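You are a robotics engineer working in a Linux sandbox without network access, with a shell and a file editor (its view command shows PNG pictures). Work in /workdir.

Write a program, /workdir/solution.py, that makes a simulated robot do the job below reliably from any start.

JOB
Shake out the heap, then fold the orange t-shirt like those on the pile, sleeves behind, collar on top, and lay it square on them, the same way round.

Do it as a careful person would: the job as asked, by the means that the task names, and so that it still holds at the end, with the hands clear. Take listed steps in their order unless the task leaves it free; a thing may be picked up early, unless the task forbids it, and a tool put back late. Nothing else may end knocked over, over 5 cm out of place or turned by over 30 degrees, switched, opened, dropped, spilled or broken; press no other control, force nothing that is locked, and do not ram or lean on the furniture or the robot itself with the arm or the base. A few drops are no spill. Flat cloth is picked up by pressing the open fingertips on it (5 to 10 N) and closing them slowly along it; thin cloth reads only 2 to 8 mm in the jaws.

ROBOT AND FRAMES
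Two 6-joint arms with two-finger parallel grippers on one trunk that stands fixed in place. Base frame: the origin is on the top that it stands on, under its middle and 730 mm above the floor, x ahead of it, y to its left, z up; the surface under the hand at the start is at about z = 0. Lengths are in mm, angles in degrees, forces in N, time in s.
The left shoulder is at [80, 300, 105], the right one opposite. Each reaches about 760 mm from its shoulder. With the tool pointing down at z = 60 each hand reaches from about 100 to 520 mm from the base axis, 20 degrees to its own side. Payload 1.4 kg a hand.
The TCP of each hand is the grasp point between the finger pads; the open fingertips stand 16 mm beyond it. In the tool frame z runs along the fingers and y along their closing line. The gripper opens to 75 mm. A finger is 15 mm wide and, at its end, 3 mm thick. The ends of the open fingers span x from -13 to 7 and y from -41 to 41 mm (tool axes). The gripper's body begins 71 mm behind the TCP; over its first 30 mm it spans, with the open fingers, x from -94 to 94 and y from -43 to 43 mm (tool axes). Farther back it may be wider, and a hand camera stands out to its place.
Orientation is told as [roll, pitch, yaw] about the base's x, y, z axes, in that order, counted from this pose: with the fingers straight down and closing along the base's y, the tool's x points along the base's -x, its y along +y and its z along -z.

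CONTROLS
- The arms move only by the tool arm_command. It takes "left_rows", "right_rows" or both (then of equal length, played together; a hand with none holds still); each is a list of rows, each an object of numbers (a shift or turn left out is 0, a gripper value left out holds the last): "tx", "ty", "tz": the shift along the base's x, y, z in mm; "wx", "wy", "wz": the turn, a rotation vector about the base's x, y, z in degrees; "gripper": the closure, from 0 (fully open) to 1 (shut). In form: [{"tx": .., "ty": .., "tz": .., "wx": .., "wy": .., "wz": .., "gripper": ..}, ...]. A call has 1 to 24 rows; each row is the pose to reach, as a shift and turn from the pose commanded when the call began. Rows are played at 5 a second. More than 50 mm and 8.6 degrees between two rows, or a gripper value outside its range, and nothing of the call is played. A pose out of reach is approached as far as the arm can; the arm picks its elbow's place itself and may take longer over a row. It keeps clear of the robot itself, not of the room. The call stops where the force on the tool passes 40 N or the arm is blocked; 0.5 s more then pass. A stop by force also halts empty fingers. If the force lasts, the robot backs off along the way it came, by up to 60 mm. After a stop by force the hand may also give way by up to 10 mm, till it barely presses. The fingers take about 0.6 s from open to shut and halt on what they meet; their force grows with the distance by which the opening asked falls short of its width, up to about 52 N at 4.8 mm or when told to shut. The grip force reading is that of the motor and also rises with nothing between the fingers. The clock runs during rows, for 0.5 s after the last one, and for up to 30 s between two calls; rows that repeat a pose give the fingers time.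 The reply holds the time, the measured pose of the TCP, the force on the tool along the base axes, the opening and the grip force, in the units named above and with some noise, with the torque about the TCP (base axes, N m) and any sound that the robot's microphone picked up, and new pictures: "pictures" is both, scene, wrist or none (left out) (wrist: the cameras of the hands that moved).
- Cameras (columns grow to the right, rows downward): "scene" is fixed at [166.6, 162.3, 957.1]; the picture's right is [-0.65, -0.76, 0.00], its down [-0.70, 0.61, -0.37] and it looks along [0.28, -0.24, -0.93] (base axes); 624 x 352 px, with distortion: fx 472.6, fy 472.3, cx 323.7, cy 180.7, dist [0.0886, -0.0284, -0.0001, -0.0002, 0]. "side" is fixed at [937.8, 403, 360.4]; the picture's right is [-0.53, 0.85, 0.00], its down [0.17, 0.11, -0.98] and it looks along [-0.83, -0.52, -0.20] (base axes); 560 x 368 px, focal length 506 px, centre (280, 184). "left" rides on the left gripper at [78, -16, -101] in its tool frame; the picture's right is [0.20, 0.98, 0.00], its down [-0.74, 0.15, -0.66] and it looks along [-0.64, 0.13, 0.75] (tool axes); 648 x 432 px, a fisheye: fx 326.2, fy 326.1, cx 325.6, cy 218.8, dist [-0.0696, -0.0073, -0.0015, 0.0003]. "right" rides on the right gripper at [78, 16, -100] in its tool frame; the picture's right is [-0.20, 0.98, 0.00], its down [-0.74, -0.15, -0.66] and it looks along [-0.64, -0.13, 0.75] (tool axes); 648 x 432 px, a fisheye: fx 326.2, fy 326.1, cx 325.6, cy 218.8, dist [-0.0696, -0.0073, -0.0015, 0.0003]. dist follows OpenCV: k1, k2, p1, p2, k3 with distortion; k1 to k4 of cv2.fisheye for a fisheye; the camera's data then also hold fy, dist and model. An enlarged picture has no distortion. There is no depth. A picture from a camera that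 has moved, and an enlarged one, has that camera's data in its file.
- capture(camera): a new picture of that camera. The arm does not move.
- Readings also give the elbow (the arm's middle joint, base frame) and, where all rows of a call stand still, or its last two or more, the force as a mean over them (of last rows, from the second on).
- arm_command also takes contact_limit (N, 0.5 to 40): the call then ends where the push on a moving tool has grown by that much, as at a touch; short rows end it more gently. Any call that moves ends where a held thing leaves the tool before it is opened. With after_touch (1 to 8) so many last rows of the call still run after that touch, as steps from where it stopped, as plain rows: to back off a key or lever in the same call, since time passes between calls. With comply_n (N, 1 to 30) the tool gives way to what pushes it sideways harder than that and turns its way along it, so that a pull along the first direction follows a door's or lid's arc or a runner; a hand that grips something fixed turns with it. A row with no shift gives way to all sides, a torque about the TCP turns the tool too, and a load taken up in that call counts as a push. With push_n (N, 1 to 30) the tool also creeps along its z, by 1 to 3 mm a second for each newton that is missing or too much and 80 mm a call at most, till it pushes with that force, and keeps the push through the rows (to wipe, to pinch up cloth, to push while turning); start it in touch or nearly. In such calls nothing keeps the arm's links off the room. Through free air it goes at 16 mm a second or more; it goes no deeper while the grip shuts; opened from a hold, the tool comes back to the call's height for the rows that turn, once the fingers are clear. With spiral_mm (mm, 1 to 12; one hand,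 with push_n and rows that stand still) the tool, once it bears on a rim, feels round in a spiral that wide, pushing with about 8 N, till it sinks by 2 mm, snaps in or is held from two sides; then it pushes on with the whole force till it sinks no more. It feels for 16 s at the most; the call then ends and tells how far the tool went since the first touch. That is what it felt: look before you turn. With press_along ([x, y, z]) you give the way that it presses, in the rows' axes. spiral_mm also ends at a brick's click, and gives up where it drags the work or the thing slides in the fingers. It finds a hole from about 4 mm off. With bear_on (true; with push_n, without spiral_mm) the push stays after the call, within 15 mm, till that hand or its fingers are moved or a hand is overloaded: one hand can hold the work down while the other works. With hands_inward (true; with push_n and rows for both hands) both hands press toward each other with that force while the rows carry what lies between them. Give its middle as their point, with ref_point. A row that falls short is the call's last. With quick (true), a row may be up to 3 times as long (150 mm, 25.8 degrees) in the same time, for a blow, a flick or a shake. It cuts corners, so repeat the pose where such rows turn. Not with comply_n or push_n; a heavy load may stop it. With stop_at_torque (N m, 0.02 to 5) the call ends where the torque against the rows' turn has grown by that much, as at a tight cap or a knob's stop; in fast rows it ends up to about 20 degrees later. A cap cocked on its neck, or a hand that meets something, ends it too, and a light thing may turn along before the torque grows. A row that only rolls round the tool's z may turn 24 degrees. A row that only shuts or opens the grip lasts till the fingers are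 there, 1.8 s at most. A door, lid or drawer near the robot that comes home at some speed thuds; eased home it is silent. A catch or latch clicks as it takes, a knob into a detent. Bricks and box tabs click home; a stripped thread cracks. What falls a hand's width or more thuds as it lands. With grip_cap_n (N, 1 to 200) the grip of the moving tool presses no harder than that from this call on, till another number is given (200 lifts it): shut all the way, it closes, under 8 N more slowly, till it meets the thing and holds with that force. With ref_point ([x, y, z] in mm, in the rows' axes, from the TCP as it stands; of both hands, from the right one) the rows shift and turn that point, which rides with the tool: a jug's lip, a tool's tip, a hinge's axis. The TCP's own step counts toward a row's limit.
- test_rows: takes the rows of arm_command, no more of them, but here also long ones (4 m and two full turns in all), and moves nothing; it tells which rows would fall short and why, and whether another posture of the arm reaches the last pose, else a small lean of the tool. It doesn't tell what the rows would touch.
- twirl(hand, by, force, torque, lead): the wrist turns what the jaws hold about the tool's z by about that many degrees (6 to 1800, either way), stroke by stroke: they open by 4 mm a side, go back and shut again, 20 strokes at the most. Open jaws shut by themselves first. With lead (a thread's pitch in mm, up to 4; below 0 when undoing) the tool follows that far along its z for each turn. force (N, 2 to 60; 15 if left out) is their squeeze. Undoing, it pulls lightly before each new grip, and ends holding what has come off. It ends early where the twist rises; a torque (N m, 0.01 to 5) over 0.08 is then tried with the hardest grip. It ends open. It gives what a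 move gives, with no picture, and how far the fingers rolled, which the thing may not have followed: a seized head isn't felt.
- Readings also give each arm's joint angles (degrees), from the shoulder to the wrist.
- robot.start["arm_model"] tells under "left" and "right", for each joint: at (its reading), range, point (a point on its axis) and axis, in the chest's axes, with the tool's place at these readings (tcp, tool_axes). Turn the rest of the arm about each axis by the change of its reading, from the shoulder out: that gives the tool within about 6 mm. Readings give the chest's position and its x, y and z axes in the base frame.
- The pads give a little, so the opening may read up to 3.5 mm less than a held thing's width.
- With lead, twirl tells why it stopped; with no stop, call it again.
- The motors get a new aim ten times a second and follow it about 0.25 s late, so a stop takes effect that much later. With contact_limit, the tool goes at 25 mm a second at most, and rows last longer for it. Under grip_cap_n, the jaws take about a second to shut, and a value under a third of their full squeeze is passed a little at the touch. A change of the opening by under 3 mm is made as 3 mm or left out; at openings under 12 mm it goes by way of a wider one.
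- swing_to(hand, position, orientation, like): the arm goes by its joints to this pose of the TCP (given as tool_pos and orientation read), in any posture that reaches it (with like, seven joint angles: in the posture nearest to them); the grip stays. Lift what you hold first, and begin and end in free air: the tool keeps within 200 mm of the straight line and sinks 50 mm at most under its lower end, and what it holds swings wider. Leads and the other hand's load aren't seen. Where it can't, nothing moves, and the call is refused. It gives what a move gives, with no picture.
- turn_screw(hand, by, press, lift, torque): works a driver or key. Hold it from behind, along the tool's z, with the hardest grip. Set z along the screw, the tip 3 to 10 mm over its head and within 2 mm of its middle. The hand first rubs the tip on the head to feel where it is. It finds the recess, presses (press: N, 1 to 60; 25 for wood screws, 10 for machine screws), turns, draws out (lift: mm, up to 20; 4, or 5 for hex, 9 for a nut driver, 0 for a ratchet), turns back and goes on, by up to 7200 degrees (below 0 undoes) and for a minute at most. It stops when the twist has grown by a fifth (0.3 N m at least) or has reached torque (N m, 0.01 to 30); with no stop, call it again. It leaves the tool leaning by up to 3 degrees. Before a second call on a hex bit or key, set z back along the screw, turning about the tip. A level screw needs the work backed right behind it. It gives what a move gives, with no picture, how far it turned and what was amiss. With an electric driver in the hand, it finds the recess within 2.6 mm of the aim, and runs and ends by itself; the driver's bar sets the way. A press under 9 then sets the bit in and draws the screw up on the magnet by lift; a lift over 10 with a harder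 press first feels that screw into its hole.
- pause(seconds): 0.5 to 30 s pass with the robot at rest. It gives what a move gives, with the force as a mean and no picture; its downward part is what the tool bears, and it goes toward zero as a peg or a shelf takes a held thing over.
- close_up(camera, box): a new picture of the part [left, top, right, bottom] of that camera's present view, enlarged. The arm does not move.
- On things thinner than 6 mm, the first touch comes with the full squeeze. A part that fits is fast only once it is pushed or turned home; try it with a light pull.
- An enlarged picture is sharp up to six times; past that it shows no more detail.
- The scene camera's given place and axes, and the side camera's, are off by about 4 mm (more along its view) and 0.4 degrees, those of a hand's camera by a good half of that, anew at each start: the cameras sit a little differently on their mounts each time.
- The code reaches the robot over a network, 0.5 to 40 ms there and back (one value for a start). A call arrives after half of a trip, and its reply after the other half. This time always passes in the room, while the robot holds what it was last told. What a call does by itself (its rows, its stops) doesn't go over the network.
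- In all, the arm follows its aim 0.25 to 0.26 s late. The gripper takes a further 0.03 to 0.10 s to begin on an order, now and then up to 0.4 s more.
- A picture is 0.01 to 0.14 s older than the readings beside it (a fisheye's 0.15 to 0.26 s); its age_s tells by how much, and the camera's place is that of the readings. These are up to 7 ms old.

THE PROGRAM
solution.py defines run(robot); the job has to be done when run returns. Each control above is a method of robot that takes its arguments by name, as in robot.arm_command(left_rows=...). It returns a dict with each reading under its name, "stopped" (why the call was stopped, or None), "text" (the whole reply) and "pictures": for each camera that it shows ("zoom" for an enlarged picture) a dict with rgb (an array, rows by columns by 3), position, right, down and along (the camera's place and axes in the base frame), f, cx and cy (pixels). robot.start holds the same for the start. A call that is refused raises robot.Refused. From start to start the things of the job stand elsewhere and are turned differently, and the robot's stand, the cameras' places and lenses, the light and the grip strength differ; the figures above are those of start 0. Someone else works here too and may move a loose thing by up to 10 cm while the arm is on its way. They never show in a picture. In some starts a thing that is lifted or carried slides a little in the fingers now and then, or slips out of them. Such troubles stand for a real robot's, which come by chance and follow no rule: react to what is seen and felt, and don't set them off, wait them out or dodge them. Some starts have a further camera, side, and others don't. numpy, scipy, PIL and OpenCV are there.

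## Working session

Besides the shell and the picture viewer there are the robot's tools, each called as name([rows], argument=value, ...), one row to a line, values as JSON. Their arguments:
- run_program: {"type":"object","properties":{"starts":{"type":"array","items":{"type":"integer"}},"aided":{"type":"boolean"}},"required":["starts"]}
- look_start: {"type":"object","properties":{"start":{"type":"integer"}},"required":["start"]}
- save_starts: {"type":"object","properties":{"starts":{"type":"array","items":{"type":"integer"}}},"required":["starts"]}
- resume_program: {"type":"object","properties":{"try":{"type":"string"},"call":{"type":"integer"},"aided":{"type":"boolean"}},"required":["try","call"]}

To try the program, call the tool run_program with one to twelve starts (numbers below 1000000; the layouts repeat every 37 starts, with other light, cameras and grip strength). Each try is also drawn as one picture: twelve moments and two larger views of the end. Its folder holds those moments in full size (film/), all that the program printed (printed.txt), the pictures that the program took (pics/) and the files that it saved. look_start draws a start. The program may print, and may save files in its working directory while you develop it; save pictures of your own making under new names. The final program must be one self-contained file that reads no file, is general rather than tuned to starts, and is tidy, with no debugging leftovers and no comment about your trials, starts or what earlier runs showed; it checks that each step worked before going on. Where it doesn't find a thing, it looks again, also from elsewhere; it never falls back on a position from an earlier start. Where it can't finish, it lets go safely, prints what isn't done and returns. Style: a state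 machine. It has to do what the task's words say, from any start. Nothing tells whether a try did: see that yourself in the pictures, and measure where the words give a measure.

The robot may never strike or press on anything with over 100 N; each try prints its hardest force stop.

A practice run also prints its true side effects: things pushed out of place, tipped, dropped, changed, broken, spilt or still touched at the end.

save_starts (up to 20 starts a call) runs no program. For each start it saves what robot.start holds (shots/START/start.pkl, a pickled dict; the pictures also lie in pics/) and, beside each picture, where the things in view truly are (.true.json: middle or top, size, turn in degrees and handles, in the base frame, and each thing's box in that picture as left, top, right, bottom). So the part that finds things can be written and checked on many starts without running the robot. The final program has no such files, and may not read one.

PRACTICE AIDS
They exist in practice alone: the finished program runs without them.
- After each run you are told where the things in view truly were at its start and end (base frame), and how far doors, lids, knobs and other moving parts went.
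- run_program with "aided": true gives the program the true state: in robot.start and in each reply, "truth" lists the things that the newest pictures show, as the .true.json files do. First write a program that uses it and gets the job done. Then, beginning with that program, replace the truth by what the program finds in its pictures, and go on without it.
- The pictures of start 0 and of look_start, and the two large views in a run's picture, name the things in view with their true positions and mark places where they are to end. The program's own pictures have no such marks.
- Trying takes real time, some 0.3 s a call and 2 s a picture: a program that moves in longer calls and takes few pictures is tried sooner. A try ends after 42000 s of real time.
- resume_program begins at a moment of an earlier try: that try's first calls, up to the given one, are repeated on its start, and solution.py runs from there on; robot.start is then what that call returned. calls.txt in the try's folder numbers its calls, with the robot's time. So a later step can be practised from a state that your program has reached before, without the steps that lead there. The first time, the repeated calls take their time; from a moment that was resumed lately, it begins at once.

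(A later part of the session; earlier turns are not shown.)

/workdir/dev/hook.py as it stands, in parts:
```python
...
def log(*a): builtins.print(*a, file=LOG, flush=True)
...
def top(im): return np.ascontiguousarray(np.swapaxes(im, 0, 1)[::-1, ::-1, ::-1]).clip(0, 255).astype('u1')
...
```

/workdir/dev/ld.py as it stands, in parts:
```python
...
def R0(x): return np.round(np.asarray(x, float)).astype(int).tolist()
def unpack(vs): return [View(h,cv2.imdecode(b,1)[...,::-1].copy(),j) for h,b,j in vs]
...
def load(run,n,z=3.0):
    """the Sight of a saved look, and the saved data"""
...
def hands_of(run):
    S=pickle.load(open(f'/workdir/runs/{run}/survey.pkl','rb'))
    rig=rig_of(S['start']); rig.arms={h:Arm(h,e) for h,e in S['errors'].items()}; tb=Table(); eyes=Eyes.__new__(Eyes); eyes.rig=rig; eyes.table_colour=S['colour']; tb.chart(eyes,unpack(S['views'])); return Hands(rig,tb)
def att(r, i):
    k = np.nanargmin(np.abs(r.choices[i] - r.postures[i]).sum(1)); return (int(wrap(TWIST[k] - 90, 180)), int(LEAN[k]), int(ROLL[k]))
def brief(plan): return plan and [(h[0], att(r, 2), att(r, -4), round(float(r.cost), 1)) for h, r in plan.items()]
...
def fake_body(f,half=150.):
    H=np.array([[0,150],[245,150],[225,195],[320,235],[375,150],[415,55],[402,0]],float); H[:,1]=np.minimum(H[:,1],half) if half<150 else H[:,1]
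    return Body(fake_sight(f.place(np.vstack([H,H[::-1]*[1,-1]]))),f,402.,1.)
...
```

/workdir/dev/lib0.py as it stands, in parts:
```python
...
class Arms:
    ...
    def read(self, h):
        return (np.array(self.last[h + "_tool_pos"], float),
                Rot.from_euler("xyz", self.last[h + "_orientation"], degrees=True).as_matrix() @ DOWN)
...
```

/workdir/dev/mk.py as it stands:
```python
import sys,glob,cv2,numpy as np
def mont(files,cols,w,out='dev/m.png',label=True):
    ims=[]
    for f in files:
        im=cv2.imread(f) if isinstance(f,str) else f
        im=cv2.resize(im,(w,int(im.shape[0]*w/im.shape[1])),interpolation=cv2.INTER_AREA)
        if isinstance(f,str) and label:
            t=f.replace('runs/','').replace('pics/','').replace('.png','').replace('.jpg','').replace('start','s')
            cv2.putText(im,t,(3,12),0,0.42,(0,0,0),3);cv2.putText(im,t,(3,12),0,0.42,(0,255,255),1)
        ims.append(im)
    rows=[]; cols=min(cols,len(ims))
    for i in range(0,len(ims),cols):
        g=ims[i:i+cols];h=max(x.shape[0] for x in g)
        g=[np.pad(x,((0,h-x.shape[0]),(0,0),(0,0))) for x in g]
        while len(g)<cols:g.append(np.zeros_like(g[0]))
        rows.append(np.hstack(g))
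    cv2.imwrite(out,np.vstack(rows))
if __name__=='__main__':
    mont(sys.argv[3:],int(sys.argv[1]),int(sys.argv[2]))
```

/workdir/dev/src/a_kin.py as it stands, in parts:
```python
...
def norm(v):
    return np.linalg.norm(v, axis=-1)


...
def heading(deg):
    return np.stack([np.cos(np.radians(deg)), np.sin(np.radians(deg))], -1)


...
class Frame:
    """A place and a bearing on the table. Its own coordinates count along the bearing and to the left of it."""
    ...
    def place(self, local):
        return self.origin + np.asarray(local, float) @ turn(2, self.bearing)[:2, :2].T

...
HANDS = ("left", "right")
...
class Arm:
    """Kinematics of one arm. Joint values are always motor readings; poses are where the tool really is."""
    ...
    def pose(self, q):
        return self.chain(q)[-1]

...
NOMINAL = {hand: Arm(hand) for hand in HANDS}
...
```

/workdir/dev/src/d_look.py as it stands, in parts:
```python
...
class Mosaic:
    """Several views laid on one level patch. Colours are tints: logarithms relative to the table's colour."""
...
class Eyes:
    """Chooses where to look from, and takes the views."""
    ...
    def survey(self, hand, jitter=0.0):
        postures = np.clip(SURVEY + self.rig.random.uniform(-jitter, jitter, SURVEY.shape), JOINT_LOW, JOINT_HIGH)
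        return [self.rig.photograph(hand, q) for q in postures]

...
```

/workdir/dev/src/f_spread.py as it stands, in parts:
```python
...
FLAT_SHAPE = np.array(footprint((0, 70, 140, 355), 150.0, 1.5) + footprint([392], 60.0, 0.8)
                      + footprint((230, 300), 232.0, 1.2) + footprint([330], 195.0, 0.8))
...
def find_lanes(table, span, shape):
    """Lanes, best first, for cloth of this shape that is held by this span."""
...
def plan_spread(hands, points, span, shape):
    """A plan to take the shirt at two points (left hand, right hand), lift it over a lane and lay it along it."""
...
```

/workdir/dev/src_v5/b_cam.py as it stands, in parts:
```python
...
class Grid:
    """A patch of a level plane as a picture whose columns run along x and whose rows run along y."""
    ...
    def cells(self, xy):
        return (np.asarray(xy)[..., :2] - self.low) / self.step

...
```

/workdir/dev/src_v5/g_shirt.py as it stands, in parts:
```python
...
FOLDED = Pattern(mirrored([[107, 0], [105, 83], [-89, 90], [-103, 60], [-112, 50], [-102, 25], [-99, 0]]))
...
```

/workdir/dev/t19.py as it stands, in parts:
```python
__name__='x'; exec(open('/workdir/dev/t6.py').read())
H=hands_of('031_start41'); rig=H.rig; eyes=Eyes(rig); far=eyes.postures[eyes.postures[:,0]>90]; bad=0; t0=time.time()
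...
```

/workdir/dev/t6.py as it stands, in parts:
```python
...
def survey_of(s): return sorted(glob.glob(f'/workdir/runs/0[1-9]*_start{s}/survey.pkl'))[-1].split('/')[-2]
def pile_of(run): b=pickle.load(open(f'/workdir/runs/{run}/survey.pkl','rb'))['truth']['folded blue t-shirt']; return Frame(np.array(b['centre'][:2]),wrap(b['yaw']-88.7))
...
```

View /workdir/dev/m.png

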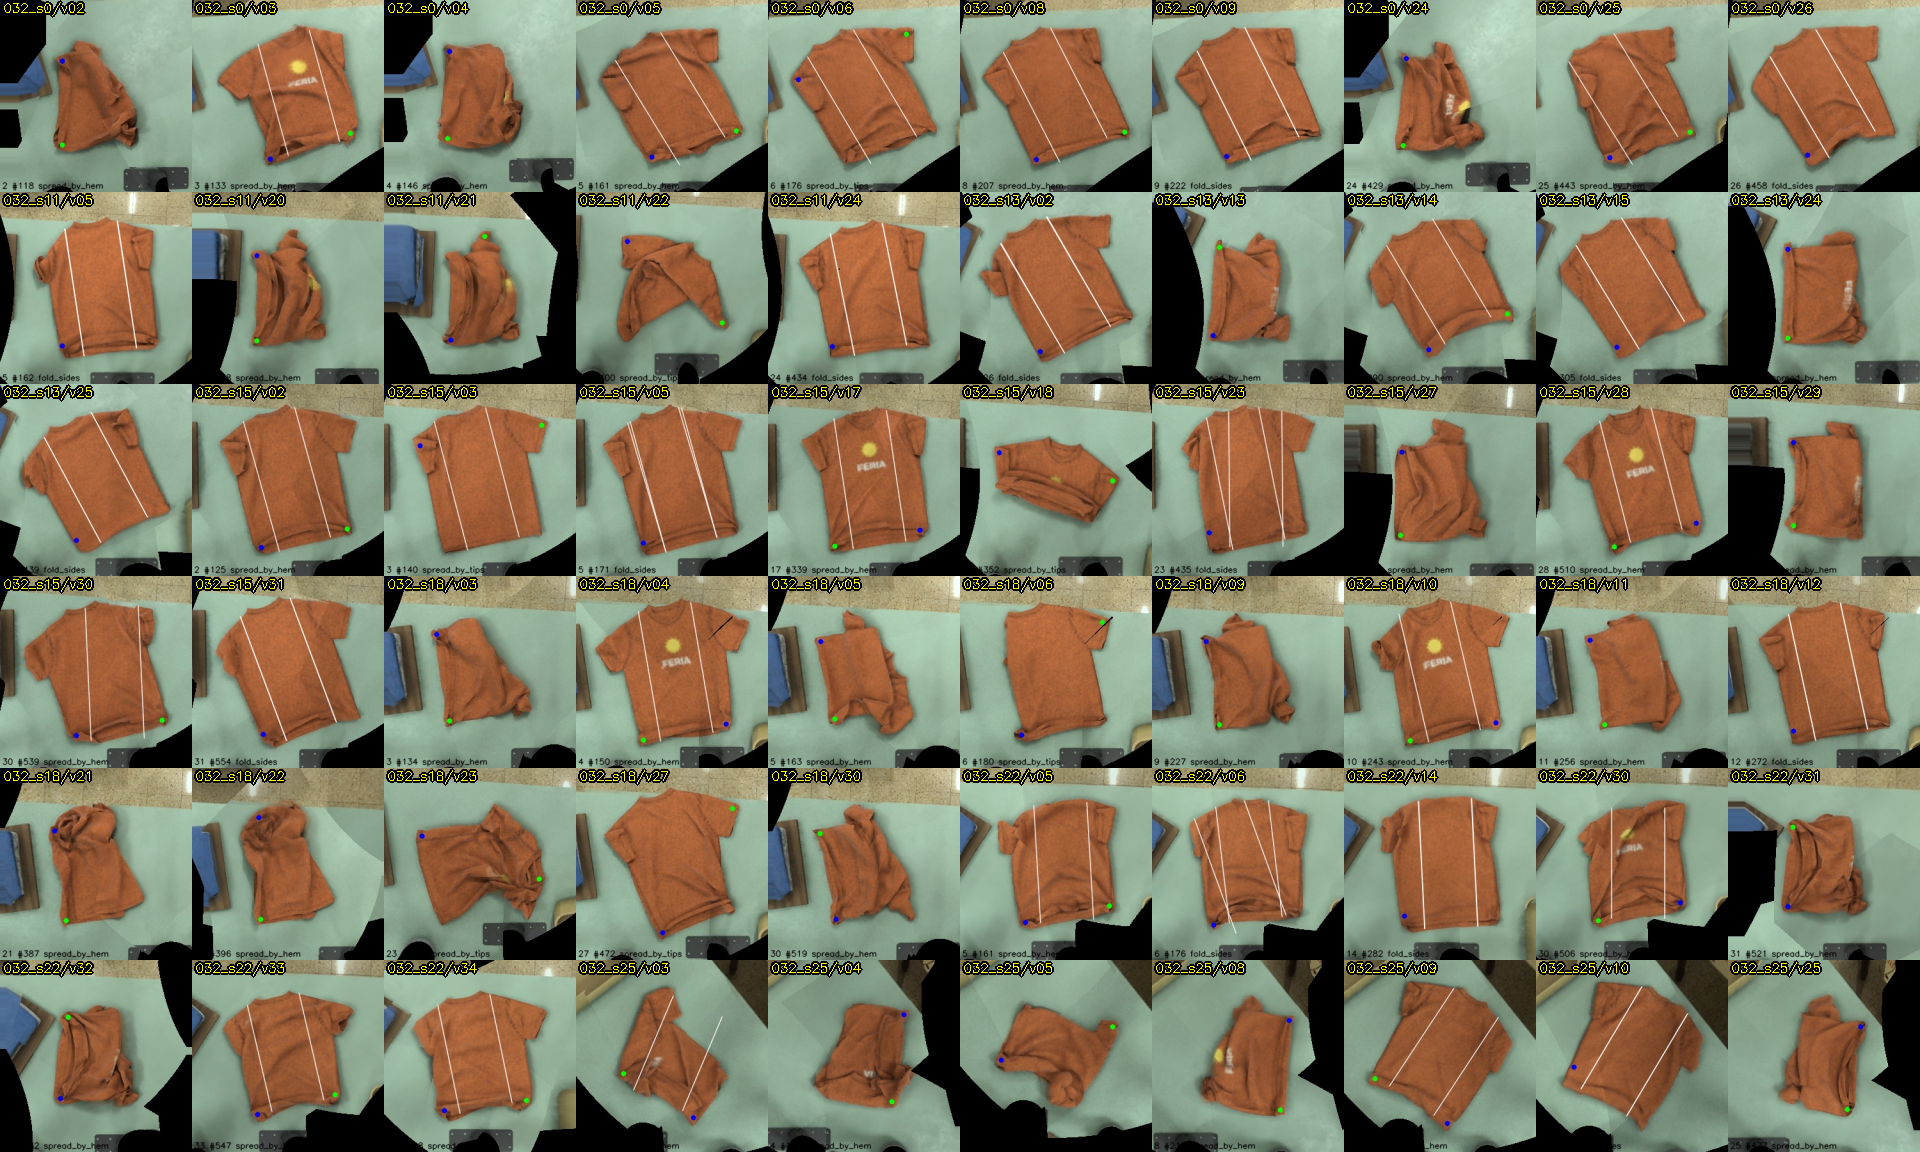

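```bash
cd /workdir; head -5 runs/032_start22/calls.txt | cut -c1-300; grep -n -A16 "^LOOK 4 " runs/032_start22/log.txt | cut -c1-250; grep -n -A16 "^LOOK 1 " runs/032_start15/log.txt | cut -c1-250; python3 - <<'EOF'
exec(open('/workdir/dev/ld.py').read())
import re
for s in (0,4,6,7,11,13,15,18,22,25,32,35):
    S=pickle.load(open(f'runs/032_start{s}/survey.pkl','rb')); A={h:Arm(h,e) for h,e in S['errors'].items()}; T=S['truth']
    o=[]
    for l in open(f'runs/032_start{s}/log.txt'):
        m=re.match(r'LOOK (\d+) \d+ #\d+ (\w*).*?(\{.*\})',l)
        if m:
            t=eval(m[3]); c=np.array(t['own_corners'])
            if t['lies_open'] and norm(c[0]-c[1])>255 and norm((c[0]+c[1])/2-t['neck'])>330: o.append((int(norm(c[0]-c[1])),int(norm((c[0]+c[1])/2-t['neck']))))
    print(s,T['folded blue t-shirt']['size'],o)
EOF
```

```text
1 3.1 s arm_command
2 3.1 s capture
3 5.0 s arm_command
4 5.0 s capture
5 6.4 s arm_command
107:LOOK 4 4 #145 spread_by_hem  call 145 area 99528 {'own_corners': [[524, -317, 2], [431, -66, 6], [112, -98, 20], [330, -528, 13]], 'neck': [297, -274, 6], 'top_z': 29, 'lies_open': 0.68}
108-PINCH [('l', (15, -20, 0), (15, -10, 0), 7.6), ('r', (-15, 0, 0), (-15, 10, 0), 4.2)]
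109-  #146 t=224.4 (+3.7, 10 rows, real 1994) l [490, 204, 246] F[0, 1, -1] w45.3 r [484, -370, 192] F[3, 0, 2] w44.5  
110-  #147 t=229.1 (+4.7, 21 rows, real 2025) l [407, -86, 24] F[0, 1, 6] w4.0 r [514, -314, 16] F[1, 0, 5] w4.2  
111-  #148 t=229.8 (+0.7, 1 rows, real 2034) l [409, -86, 29] F[-2, 3, 0] w4.0 r [516, -316, 20] F[-3, 0, -2] w4.2  
112-  #149 t=232.4 (+2.6, 10 rows, real 2065) l [391, -152, 507] F[-1, 0, -2] w4.0 r [423, -398, 491] F[0, 0, -1] w3.9  
113-  #150 t=233.2 (+0.8, 1 rows, real 2074) l [389, -140, 503] F[2, -3, 1] w4.0 r [422, -413, 492] F[0, 1, -2] w3.9  
114-  #151 t=233.9 (+0.7, 1 rows, real 2083) l [389, -139, 502] F[0, -1, 0] w4.0 r [423, -414, 490] F[1, 2, 0] w3.9  
115-  #152 t=240.1 (+6.2, 24 rows, real 2179) l [488, -137, 370] F[0, 0, -1] w4.0 r [524, -405, 358] F[-2, 1, -1] w3.9  
116-  #153 t=243.3 (+3.2, 13 rows, real 2231) l [169, -186, 44] F[0, 5, -1] w3.9 r [209, -437, 32] F[1, 1, 0] w3.9  
117-  #154 t=245.4 (+2.1, 7 rows, real 2255) l [143, -181, 143] F[-1, 2, 0] w27.9 r [185, -439, 134] F[-2, 0, -1] w27.9  
118-  #155 t=248.8 (+3.4, 14 rows, real 2259) l [178, 506, 349] F[0, 0, 0] w0.0 r [372, -135, 252] F[0, 0, 0] w0.0  
119-  #157 t=251.8 (+3.0, 12 rows, real 2262) l [178, 506, 349] F[0, 1, 2] w0.0 r [235, -525, 366] F[0, 0, -1] w0.0  
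120-  #159 t=254.5 (+2.7, 11 rows, real 2264) l [178, 506, 349] F[0, 0, 1] w0.0 r [459, -460, 353] F[0, 0, 2] w0.0  
121-  #160 t=255.6 (+1.1, 3 rows, real 2265) l [178, 506, 349] F[-1, 0, 1] w0.0 r [481, -462, 355] F[0, 0, 0] w0.0  
122-BODY [158, -310] 3 len 369 k 4.3 [150, 155, 159, 160, 161, 197, 197] [149, 151, 148, 146, 143, 150, 162]
123-LOOK 5 5 #161 spread_by_hem  call 161 area 115308 {'own_corners': [[195, -449, 14], [162, -184, 13], [475, -106, 13], [508, -414, 15]], 'neck': [517, -269, 3], 'top_z': 38, 'lies_open': 0.78}
73:LOOK 1 1 #110 spread_by_hem  call 110 area 98576 {'own_corners': [[482, -256, 6], [429, 50, 3], [177, 89, 1], [248, -357, 3]], 'neck': [291, -124, 2], 'top_z': 28, 'lies_open': 0.67}
74-PINCH [('l', (0, -10, 0), (0, -10, 0), 5.2), ('r', (0, 0, 0), (0, 0, 0), 3.7)]
75-  #111 t=137.5 (+6.1, 24 rows, real 857) l [414, 52, 18] F[-2, 0, 6] w7.3 r [458, -242, 17] F[-2, -1, 7] w7.3  
76-  #112 t=138.7 (+1.2, 1 rows, real 893) l [415, 52, 17] F[1, -1, 9] w3.0 r [460, -241, 17] F[0, -1, 7] w3.6  
77-  #113 t=139.4 (+0.7, 1 rows, real 913) l [417, 50, 19] F[-3, 2, 1] w3.0 r [462, -240, 19] F[0, 0, 0] w3.6  
78-  #114 t=142.1 (+2.7, 11 rows, real 980) l [414, -28, 471] F[-2, 1, -3] w3.0 r [453, -303, 492] F[1, 0, 1] w3.3  
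79-  #115 t=142.9 (+0.8, 1 rows, real 996) l [417, -26, 468] F[0, 0, -1] w3.0 r [452, -308, 494] F[-2, 0, -2] w3.3  
80-  #116 t=149.3 (+6.4, 24 rows, real 1105) l [549, 0, 355] F[3, -1, 2] w3.0 r [590, -282, 382] F[2, 0, 2] w3.3  
81-  #117 t=152.6 (+3.3, 14 rows, real 1166) l [167, -75, 28] F[0, -1, 2] w2.6 r [212, -366, 25] F[2, 0, 0] w3.6  
82-  #118 t=154.7 (+2.1, 7 rows, real 1206) l [142, -78, 132] F[-1, 4, -2] w26.7 r [186, -368, 129] F[-1, 1, -1] w27.4  
83-  #119 t=157.5 (+2.8, 11 rows, real 1209) l [301, -83, 356] F[-1, 1, -1] w0.0 r [177, -502, 342] F[0, 1, -1] w0.0  
84-  #121 t=160.4 (+2.9, 11 rows, real 1212) l [221, 487, 346] F[1, 0, 2] w0.0 r [422, -330, 245] F[-1, -1, -2] w0.0  
85-  #122 t=161.5 (+1.1, 3 rows, real 1213) l [177, 500, 343] F[0, 1, 3] w0.0 r [431, -289, 237] F[0, 0, 1] w0.0  
86-  #124 t=163.1 (+1.6, 5 rows, real 1215) l [176, 500, 343] F[0, -1, 1] w0.0 r [450, -65, 293] F[2, 1, 2] w0.0  
87-BODY [148, -241] 15 len 421 k 4.2 [151, 155, 154, 153, 149, 158, 165] [153, 155, 159, 166, 212, 240, 221]
88-LOOK 2 2 #125 spread_by_hem  call 125 area 139420 {'own_corners': [[191, -383, 18], [133, -96, 20], [458, -48, 24], [533, -394, 9]], 'neck': [560, -136, 3], 'top_z': 27, 'lies_open': 0.94}
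89-PINCH [('l', (0, 0, 0), (0, -10, 0), 4.9), ('r', (0, 0, 0), (0, 0, 0), 3.4)]
0 [189.0, 229.0, 21.0] [(258, 357), (271, 366), (283, 383), (278, 376), (256, 372)]
4 [189.0, 229.0, 21.0] [(276, 378), (268, 403), (266, 394), (264, 401), (271, 409), (274, 385)]
6 [189.0, 229.0, 21.0] [(281, 399), (308, 417), (268, 333), (259, 402)]
7 [189.0, 229.0, 21.0] [(291, 410), (306, 396), (278, 391)]
11 [189.0, 229.0, 21.0] [(290, 384), (258, 333), (273, 331), (288, 371), (278, 371), (295, 335), (295, 335), (301, 357)]
13 [189.0, 229.0, 21.0] [(313, 394), (313, 394), (267, 382), (283, 374), (295, 369)]
15 [189.0, 229.0, 21.0] [(292, 411), (305, 420), (293, 409), (294, 405), (291, 415), (266, 412), (256, 390), (278, 413)]
18 [189.0, 229.0, 21.0] [(279, 411), (293, 370), (301, 415), (310, 393), (276, 389), (264, 408)]
22 [189.0, 229.0, 21.0] [(267, 341), (264, 366), (284, 387)]
25 [189.0, 229.0, 21.0] [(285, 392), (287, 389), (289, 403)]
32 [189.0, 229.0, 21.0] [(281, 394), (270, 416), (288, 370), (298, 380), (289, 371), (270, 383)]
35 [189.0, 229.0, 21.0] [(299, 417), (300, 418), (298, 397), (278, 395)]
```

```bash
cd /workdir; python3 - <<'EOF'
exec(open('/workdir/dev/ld.py').read())
for s in (0,4,6,7,11,13,15,18,22,25,32,35):
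    H=hands_of(f'032_start{s}')
    l=next(find_lanes(H.table,275.,FLAT_SHAPE)); pts=np.array([l.place(h,270.,0.,0.) for h in HANDS])
    r=plan_spread(H,pts,275.,FLAT_SHAPE)
    if not r: print(s,None); continue
    plan,l=r
    P=[NOMINAL[h].pose(plan[h].postures)[0] for h in HANDS]
    print(s,R0(l.end),l.bearing,int(l.run),R0(norm((P[0]-P[1])[:,:2])[[9,10,14,-4]]),R0((P[0]-P[1])[[9,10,14,-4],2]),brief(plan),[att(plan[h],10) for h in HANDS])
EOF
```

```text
0 [230, -300] 18.0 450 [273, 294, 286, 277] [15, 17, 10, 8] [('l', (0, -10, 0), (0, -10, -15), 7.0), ('r', (-15, 0, 0), (-15, 10, 0), 4.7)] [(0, -80, 45), (-15, 10, -90)]
4 [190, 260] -18.0 450 [262, 285, 275, 274] [-1, 3, -1, -5] [('l', (15, 0, 0), (15, -10, 0), 3.8), ('r', (0, -10, 0), (0, -10, 15), 5.8)] [(15, -10, -75), (0, -80, -30)]
6 [230, -270] 24.0 450 [262, 282, 285, 280] [-12, -11, -5, 0] [('l', (0, -20, 0), (0, -10, -15), 6.2), ('r', (0, -10, 0), (0, 0, 0), 4.5)] [(0, -80, 30), (0, -10, 90)]
7 [180, -260] 12.0 450 [262, 283, 281, 277] [-3, -4, 1, 4] [('l', (-15, -20, 0), (-15, -20, 0), 6.3), ('r', (-15, -10, 0), (-15, -10, 0), 4.3)] [(-15, -40, 75), (-15, -10, 75)]
11 [190, -260] 6.0 433 [268, 287, 269, 260] [14, 14, 14, 12] [('l', (0, -10, 0), (0, -10, 0), 5.5), ('r', (0, 0, 0), (0, -10, 0), 3.8)] [(0, -70, 60), (0, -10, 75)]
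13 [220, -270] 24.0 450 [261, 287, 283, 283] [-17, -21, -9, -1] [('l', (0, -20, 0), (0, -10, -15), 6.1), ('r', (-15, 0, 0), (-15, 10, 0), 4.3)] [(0, -80, 30), (-15, 40, -75)]
15 [180, -230] 12.0 450 [265, 283, 294, 294] [-21, -25, -6, 3] [('l', (-15, -10, 0), (-15, -10, 0), 5.9), ('r', (0, 0, 0), (0, 0, 0), 3.4)] [(-15, -40, 75), (0, -10, 75)]
18 [170, -210] 12.0 450 [265, 287, 278, 269] [6, 4, 0, 5] [('l', (0, -10, 0), (0, -10, 0), 4.4), ('r', (15, 10, 0), (15, 0, 0), 5.2)] [(0, -70, 45), (15, -20, 75)]
22 [190, -310] 6.0 391 [269, 291, 280, 268] [18, 17, 11, 11] [('l', (0, -20, 0), (0, -10, -15), 7.7), ('r', (-15, 10, 0), (-15, 10, 0), 4.0)] [(0, -70, 60), (-15, 10, -75)]
25 [200, 220] -30.0 450 [259, 276, 270, 268] [0, 0, 2, -3] [('l', (0, 0, 0), (0, 0, 0), 4.0), ('r', (15, -10, 0), (15, -10, 0), 4.7)] [(0, -40, -75), (15, -50, -45)]
32 [140, 20] 24.0 450 [280, 301, 286, 279] [8, 10, 4, 2] [('r', (0, 0, 0), (0, -10, 0), 4.7), ('l', (15, 0, 0), (15, 10, 0), 5.7)] [(15, -60, 30), (0, -20, -90)]
35 [180, -250] 12.0 450 [261, 286, 295, 299] [-28, -35, -17, -5] [('l', (-15, -20, 0), (-15, -20, 0), 6.3), ('r', (0, 0, 0), (0, 0, 0), 3.3)] [(-15, -50, 75), (0, 0, 75)]
```

```bash
cd /workdir; ls runs/028_start31 runs/029_start31 runs/027_start31 | tr '\n' ' '; cat dev/g4.py dev/g5.py; python3 dev/mk.py 8 240 runs/028_start31/v*.jpg runs/029_start31/v*.jpg runs/032_start6/v1[012].jpg runs/032_start6/v2[789].jpg runs/032_start6/v3*.jpg runs/032_start25/v1[5678].jpg runs/032_start32/v1[01].jpg
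```

```text
runs/027_start31: calls.txt film film.png log.txt look00.pkl look01.pkl look02.pkl look03.pkl look04.pkl look05.pkl look06.pkl p00_side.jpg p01_side.jpg p02_side.jpg p03_side.jpg p04_side.jpg p05_side.jpg p06_side.jpg p07_side.jpg p08_side.jpg p09_side.jpg p10_side.jpg pics printed.txt solution.py v00.jpg v01.jpg v02.jpg v03.jpg v04.jpg v05.jpg v06.jpg  runs/028_start31: calls.txt film film.png log.txt look00.pkl look01.pkl look02.pkl look03.pkl look04.pkl p00_side.jpg p01_side.jpg p02_side.jpg p03_side.jpg p04_side.jpg p05_side.jpg p06_side.jpg p07_side.jpg p08_side.jpg pics printed.txt solution.py v00.jpg v01.jpg v02.jpg v03.jpg v04.jpg  runs/029_start31: calls.txt film film.png log.txt look00.pkl look01.pkl look02.pkl look03.pkl look04.pkl look05.pkl look06.pkl p00_side.jpg p01_side.jpg p02_z.jpg p03_z.jpg p04_z.jpg p05_z.jpg p06_z.jpg pics printed.txt solution.py v00.jpg v01.jpg v02.jpg v03.jpg v04.jpg v05.jpg v06.jpg GOALS = np.array([[105, 83], [105, -83], [-89, -88], [-89, 88]], float)
def corners_of(k, pile):
    L = pile.local(k.sight.outline); return L[(L @ (CORNERS * [[1, 1], [1, 1], [.6, 1], [.6, 1]]).T).argmax(0)]
def tug(robot, j, k):
    C = corners_of(k, j.pile); lack = np.maximum((GOALS - C) * CORNERS, 0); i = norm(lack).argmax(); log('NOTE corners', R0(C), 'lack', R0(norm(lack)))
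    if norm(lack[i]) < 12: return False
    pull = GOALS[i] - C[i]; a = C[i] - CORNERS[i] * [14, 14]
    way = at_height(j.pile.place(np.linspace(a, a + pull + 4 * unit(pull), 5)), PILE_TOP + np.array([4, 16, 20, 18, 12]))
    d = j.pile.bearing + angle(pull)
    j.hands.make(j.hands.plan_either(Stroke(way, d, 30., opening=44., wipe=at_height(15 * heading(d), 3.))), CREEP); return True
def main(robot):
    j = job_of(robot, (431, 249, 1.2)); f = Frame(np.array([324., -131.]), 18.); j.around = f.place([[0, 100], [0, -100], [230, 100], [230, -100]])
    p = trace_packet(j.look(10.), f)
    carry_snap(robot, j.hands, plan_lone_stack(j.hands, p, j.pile), [6, 8, 17, 20], 34.)
    for n in range(6):
        k = inspect_pile(j.eyes, j.pile); snap(robot, ('side',))
        if n == 5 or not tug(robot, j, k): break
def flip_on_table(robot, j):
    global PILE_TOP
    f = Frame(np.array([324., -131.]), 18.); j.around = f.place([[0, 100], [0, -100], [230, 100], [230, -100]])
    p = trace_packet(j.look(10.), f); T = Frame(np.array([350., -70.]), 5.)
    PILE_TOP = 0.; plan = plan_stack(j.hands, p, T); PILE_TOP = 50.
    j.make(plan, CARRYING); j.around = T.place(CORNERS * FOLDED_HALF)
    return trace_packet(j.look(10.), Frame(T.place([110, 0]), 185.))
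def spread_open(hands, plan, i, newtons, top=75.):
    for n, w in enumerate(np.r_[0, 0, np.linspace(15, top, 7), top]):
        hands.rig.lead({h: [r.arm.pressing(r.postures[i], newtons + n % 2)] for h, r in plan.items()}, CREEP, {h: w for h in plan})
    hands.rig.flush()
def main(robot):
    j = job_of(robot, (431, 249, 1.2)); p = flip_on_table(robot, j); H = j.hands; log('NOTE flipped at call', robot.n)
    pt = p.frame.place([30, 0]); L = p.length - 22
    raised, laid = carrying_ends(pt, p.frame.bearing, L, Frame(j.pile.place([-5, 0]), j.pile.bearing)); laid[-1, 2] = PILE_TOP + 8
    way = np.vstack([raised, np.linspace(raised[-1], laid[0], 4)[1:-1], laid])
    plan = H.plan({'left': Stroke(way, np.interp(np.arange(16), [5, 8], [p.frame.bearing - 90, j.pile.bearing + 90]), 5., opening=75.)})
    H.misses = 1; H.pinch(plan); snap(robot, ('side',))
    for a, b in ((3, 6), (6, 8), (8, 12), (12, 15), (15, -3)):
        H.advance(plan, slice(a, b), 30.); H.check_hold(plan); snap(robot, ('side',))
    spread_open(H, plan, -4, 8.); H.advance(plan, slice(-3, None), GENTLE)
    inspect_pile(j.eyes, j.pile); snap(robot, ('side',))
    for u in (0, -60):
        plan = H.plan({'left': Stroke(at_height(j.pile.place([[u, 0]]), PILE_TOP + 6.), j.pile.bearing + 90., 5., opening=0.)})
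        H.rig.travel({'left': plan['left'].postures[0]}); H.advance(plan, slice(1, 3), GENTLE); spread_open(H, plan, 2, 5.); H.advance(plan, slice(-3, None), GENTLE)
        inspect_pile(j.eyes, j.pile); snap(robot, ('side',))
```

View /workdir/dev/m.png

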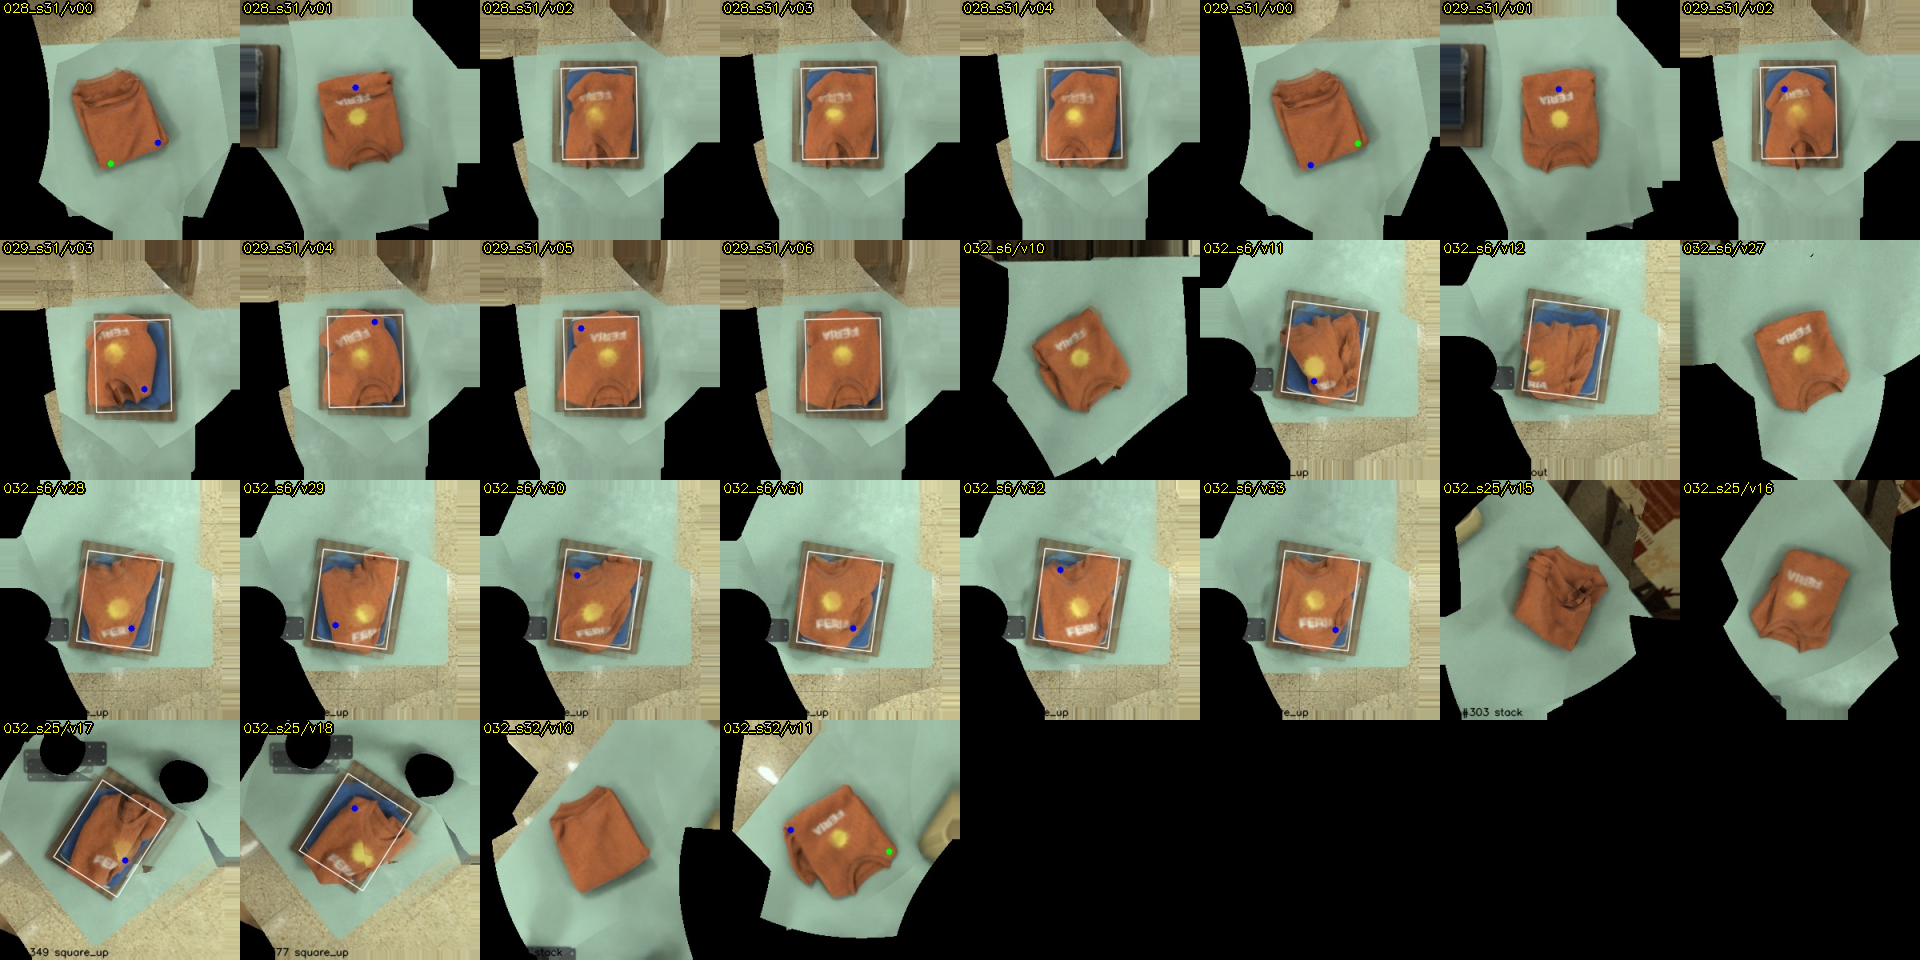

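```bash
cd /workdir; grep -n -A22 "^def plan_lone_stack" runs/027_start31/solution.py; python3 - <<'EOF'
import sys,glob,cv2; sys.path.insert(0,'/workdir/dev'); from mk import mont
F=sorted(glob.glob('runs/027_start31/v*.jpg'))[:6]+[cv2.imread(f)[:,192:] for f in sorted(glob.glob('runs/027_start31/p*.jpg'))[:6]+sorted(glob.glob('runs/028_start31/p*.jpg'))[:6]]+sorted(glob.glob('runs/025_start31/v*.jpg'))[:6]
mont(F,6,320)
EOF
```

```text
1277:def plan_lone_stack(hands, packet, target):
1278-    """The same with one hand in the middle of the fold, for a pile that only this hand reaches."""
1279-    point = rear_points(packet.sight, packet.frame, 20.0, 8.0).mean(0)[:2]
1280-    raised, laid = carrying_ends(point, packet.frame.bearing, packet.length, target)
1281-    hand = min(HANDS, key=lambda h: norm(target.origin - NOMINAL[h].foot[:2]))
1282-    foot, plans = NOMINAL[hand].foot[:2], []
1283-    ends = np.array([raised[-1, :2], laid[0, :2]]) - foot
1284-    for radius, rounds in itertools.product((None, 170.0), (0.0, 360.0, -360.0)):
1285-        radii = between([norm(ends[0]), *[radius or norm(ends).mean()] * 2, norm(ends[1])], np.linspace(0, 3, 9))
1286-        swing = foot + radii[:, None] * heading(np.linspace(*angle(ends), 9))
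1287-        way = np.vstack([raised, at_height(swing, np.linspace(raised[-1, 2], laid[0, 2], 9))[1:-1], laid])
1288-        facings = np.interp(np.arange(len(way)), [5, 13], [packet.frame.bearing, target.bearing + rounds])
1289-        plans.append(hands.plan({hand: Stroke(way, facings, 30.0, np.linspace(15.0, 0.0, len(way)), 52.0,
1290-                                              at_height(22.0 * heading(target.bearing), 3.0))}))
1291-    return min(filter(None, plans), key=cost_of, default=None)
1292-
1293-
1294-# ---------------------------------------------------------------- the job
1295-
1296-HEM_SPAN = 275.0
1297-
1298-
1299-class State(Enum):
```

View /workdir/dev/m.png

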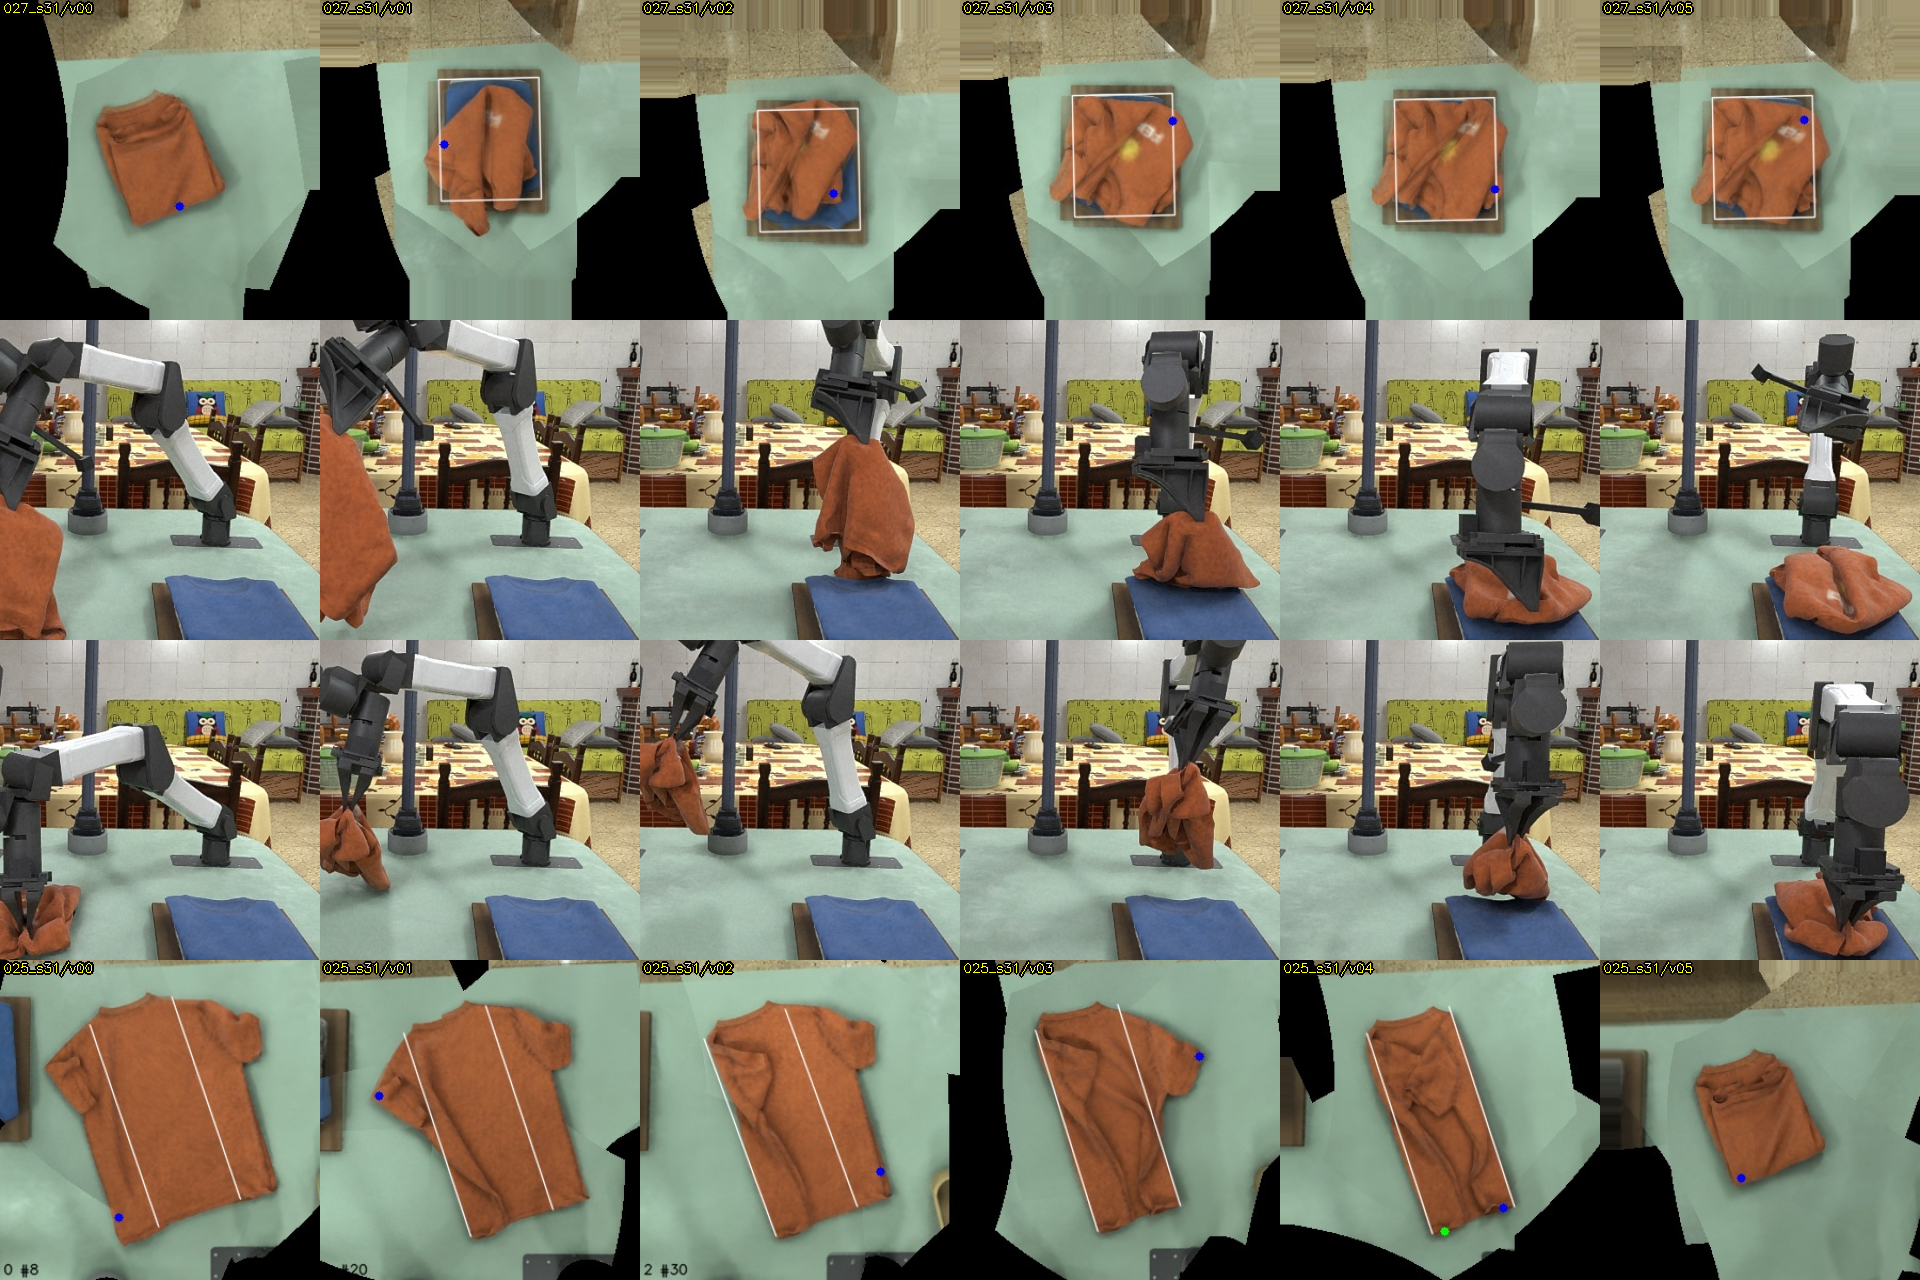

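```bash
cd /workdir; cat > dev/t24.py <<'EOF'
__name__='x'; exec(open('/workdir/dev/t6.py').read())
def chart(s):
    r=survey_of(s); S=pickle.load(open(f'/workdir/runs/{r}/survey.pkl','rb')); H=hands_of(r); eyes=Eyes.__new__(Eyes); eyes.rig=H.rig; eyes.table_colour=S['colour']
    g=Grid([[-500,-800],[800,800]],0,2.5); m=Mosaic(eyes,unpack(S['views']),g,0.); im=(np.exp(m.tint)*[140,168,146]*m.seen[...,None]).clip(0,255).astype('u1')
    return H,pile_of(r),g,im
def poly(im,g,P,c,closed=True): cv2.polylines(im,[(g.cells(P)*8).astype('i4')],closed,c,1,16,3)
if len(sys.argv)>1:
  ims=[]
  for s in map(int,sys.argv[1:]):
    H,pile,g,im=chart(s); l=next(find_lanes(H.table,275.,FLAT_SHAPE)); f=Frame(l.end-30*heading(l.bearing),l.bearing)
    poly(im,g,pile.place(FOLDED.points[:60]),(255,255,255)); poly(im,g,fake_body(f).sight.outline,(255,255,0)); print(s,R0(pile.origin),R0(pile.bearing))
    im=top(im); cv2.putText(im,str(s),(5,25),0,.9,(0,255,255),2); ims.append(im)
  mont(ims,3,640)
EOF
python3 dev/t24.py 4 25 30 32 6 17
```

```text
4 [-118, 259] 93
25 [-148, 180] 148
30 [-169, 159] 139
32 [-63, 477] 58
6 [125, -533] 173
17 [200, -555] -180
```

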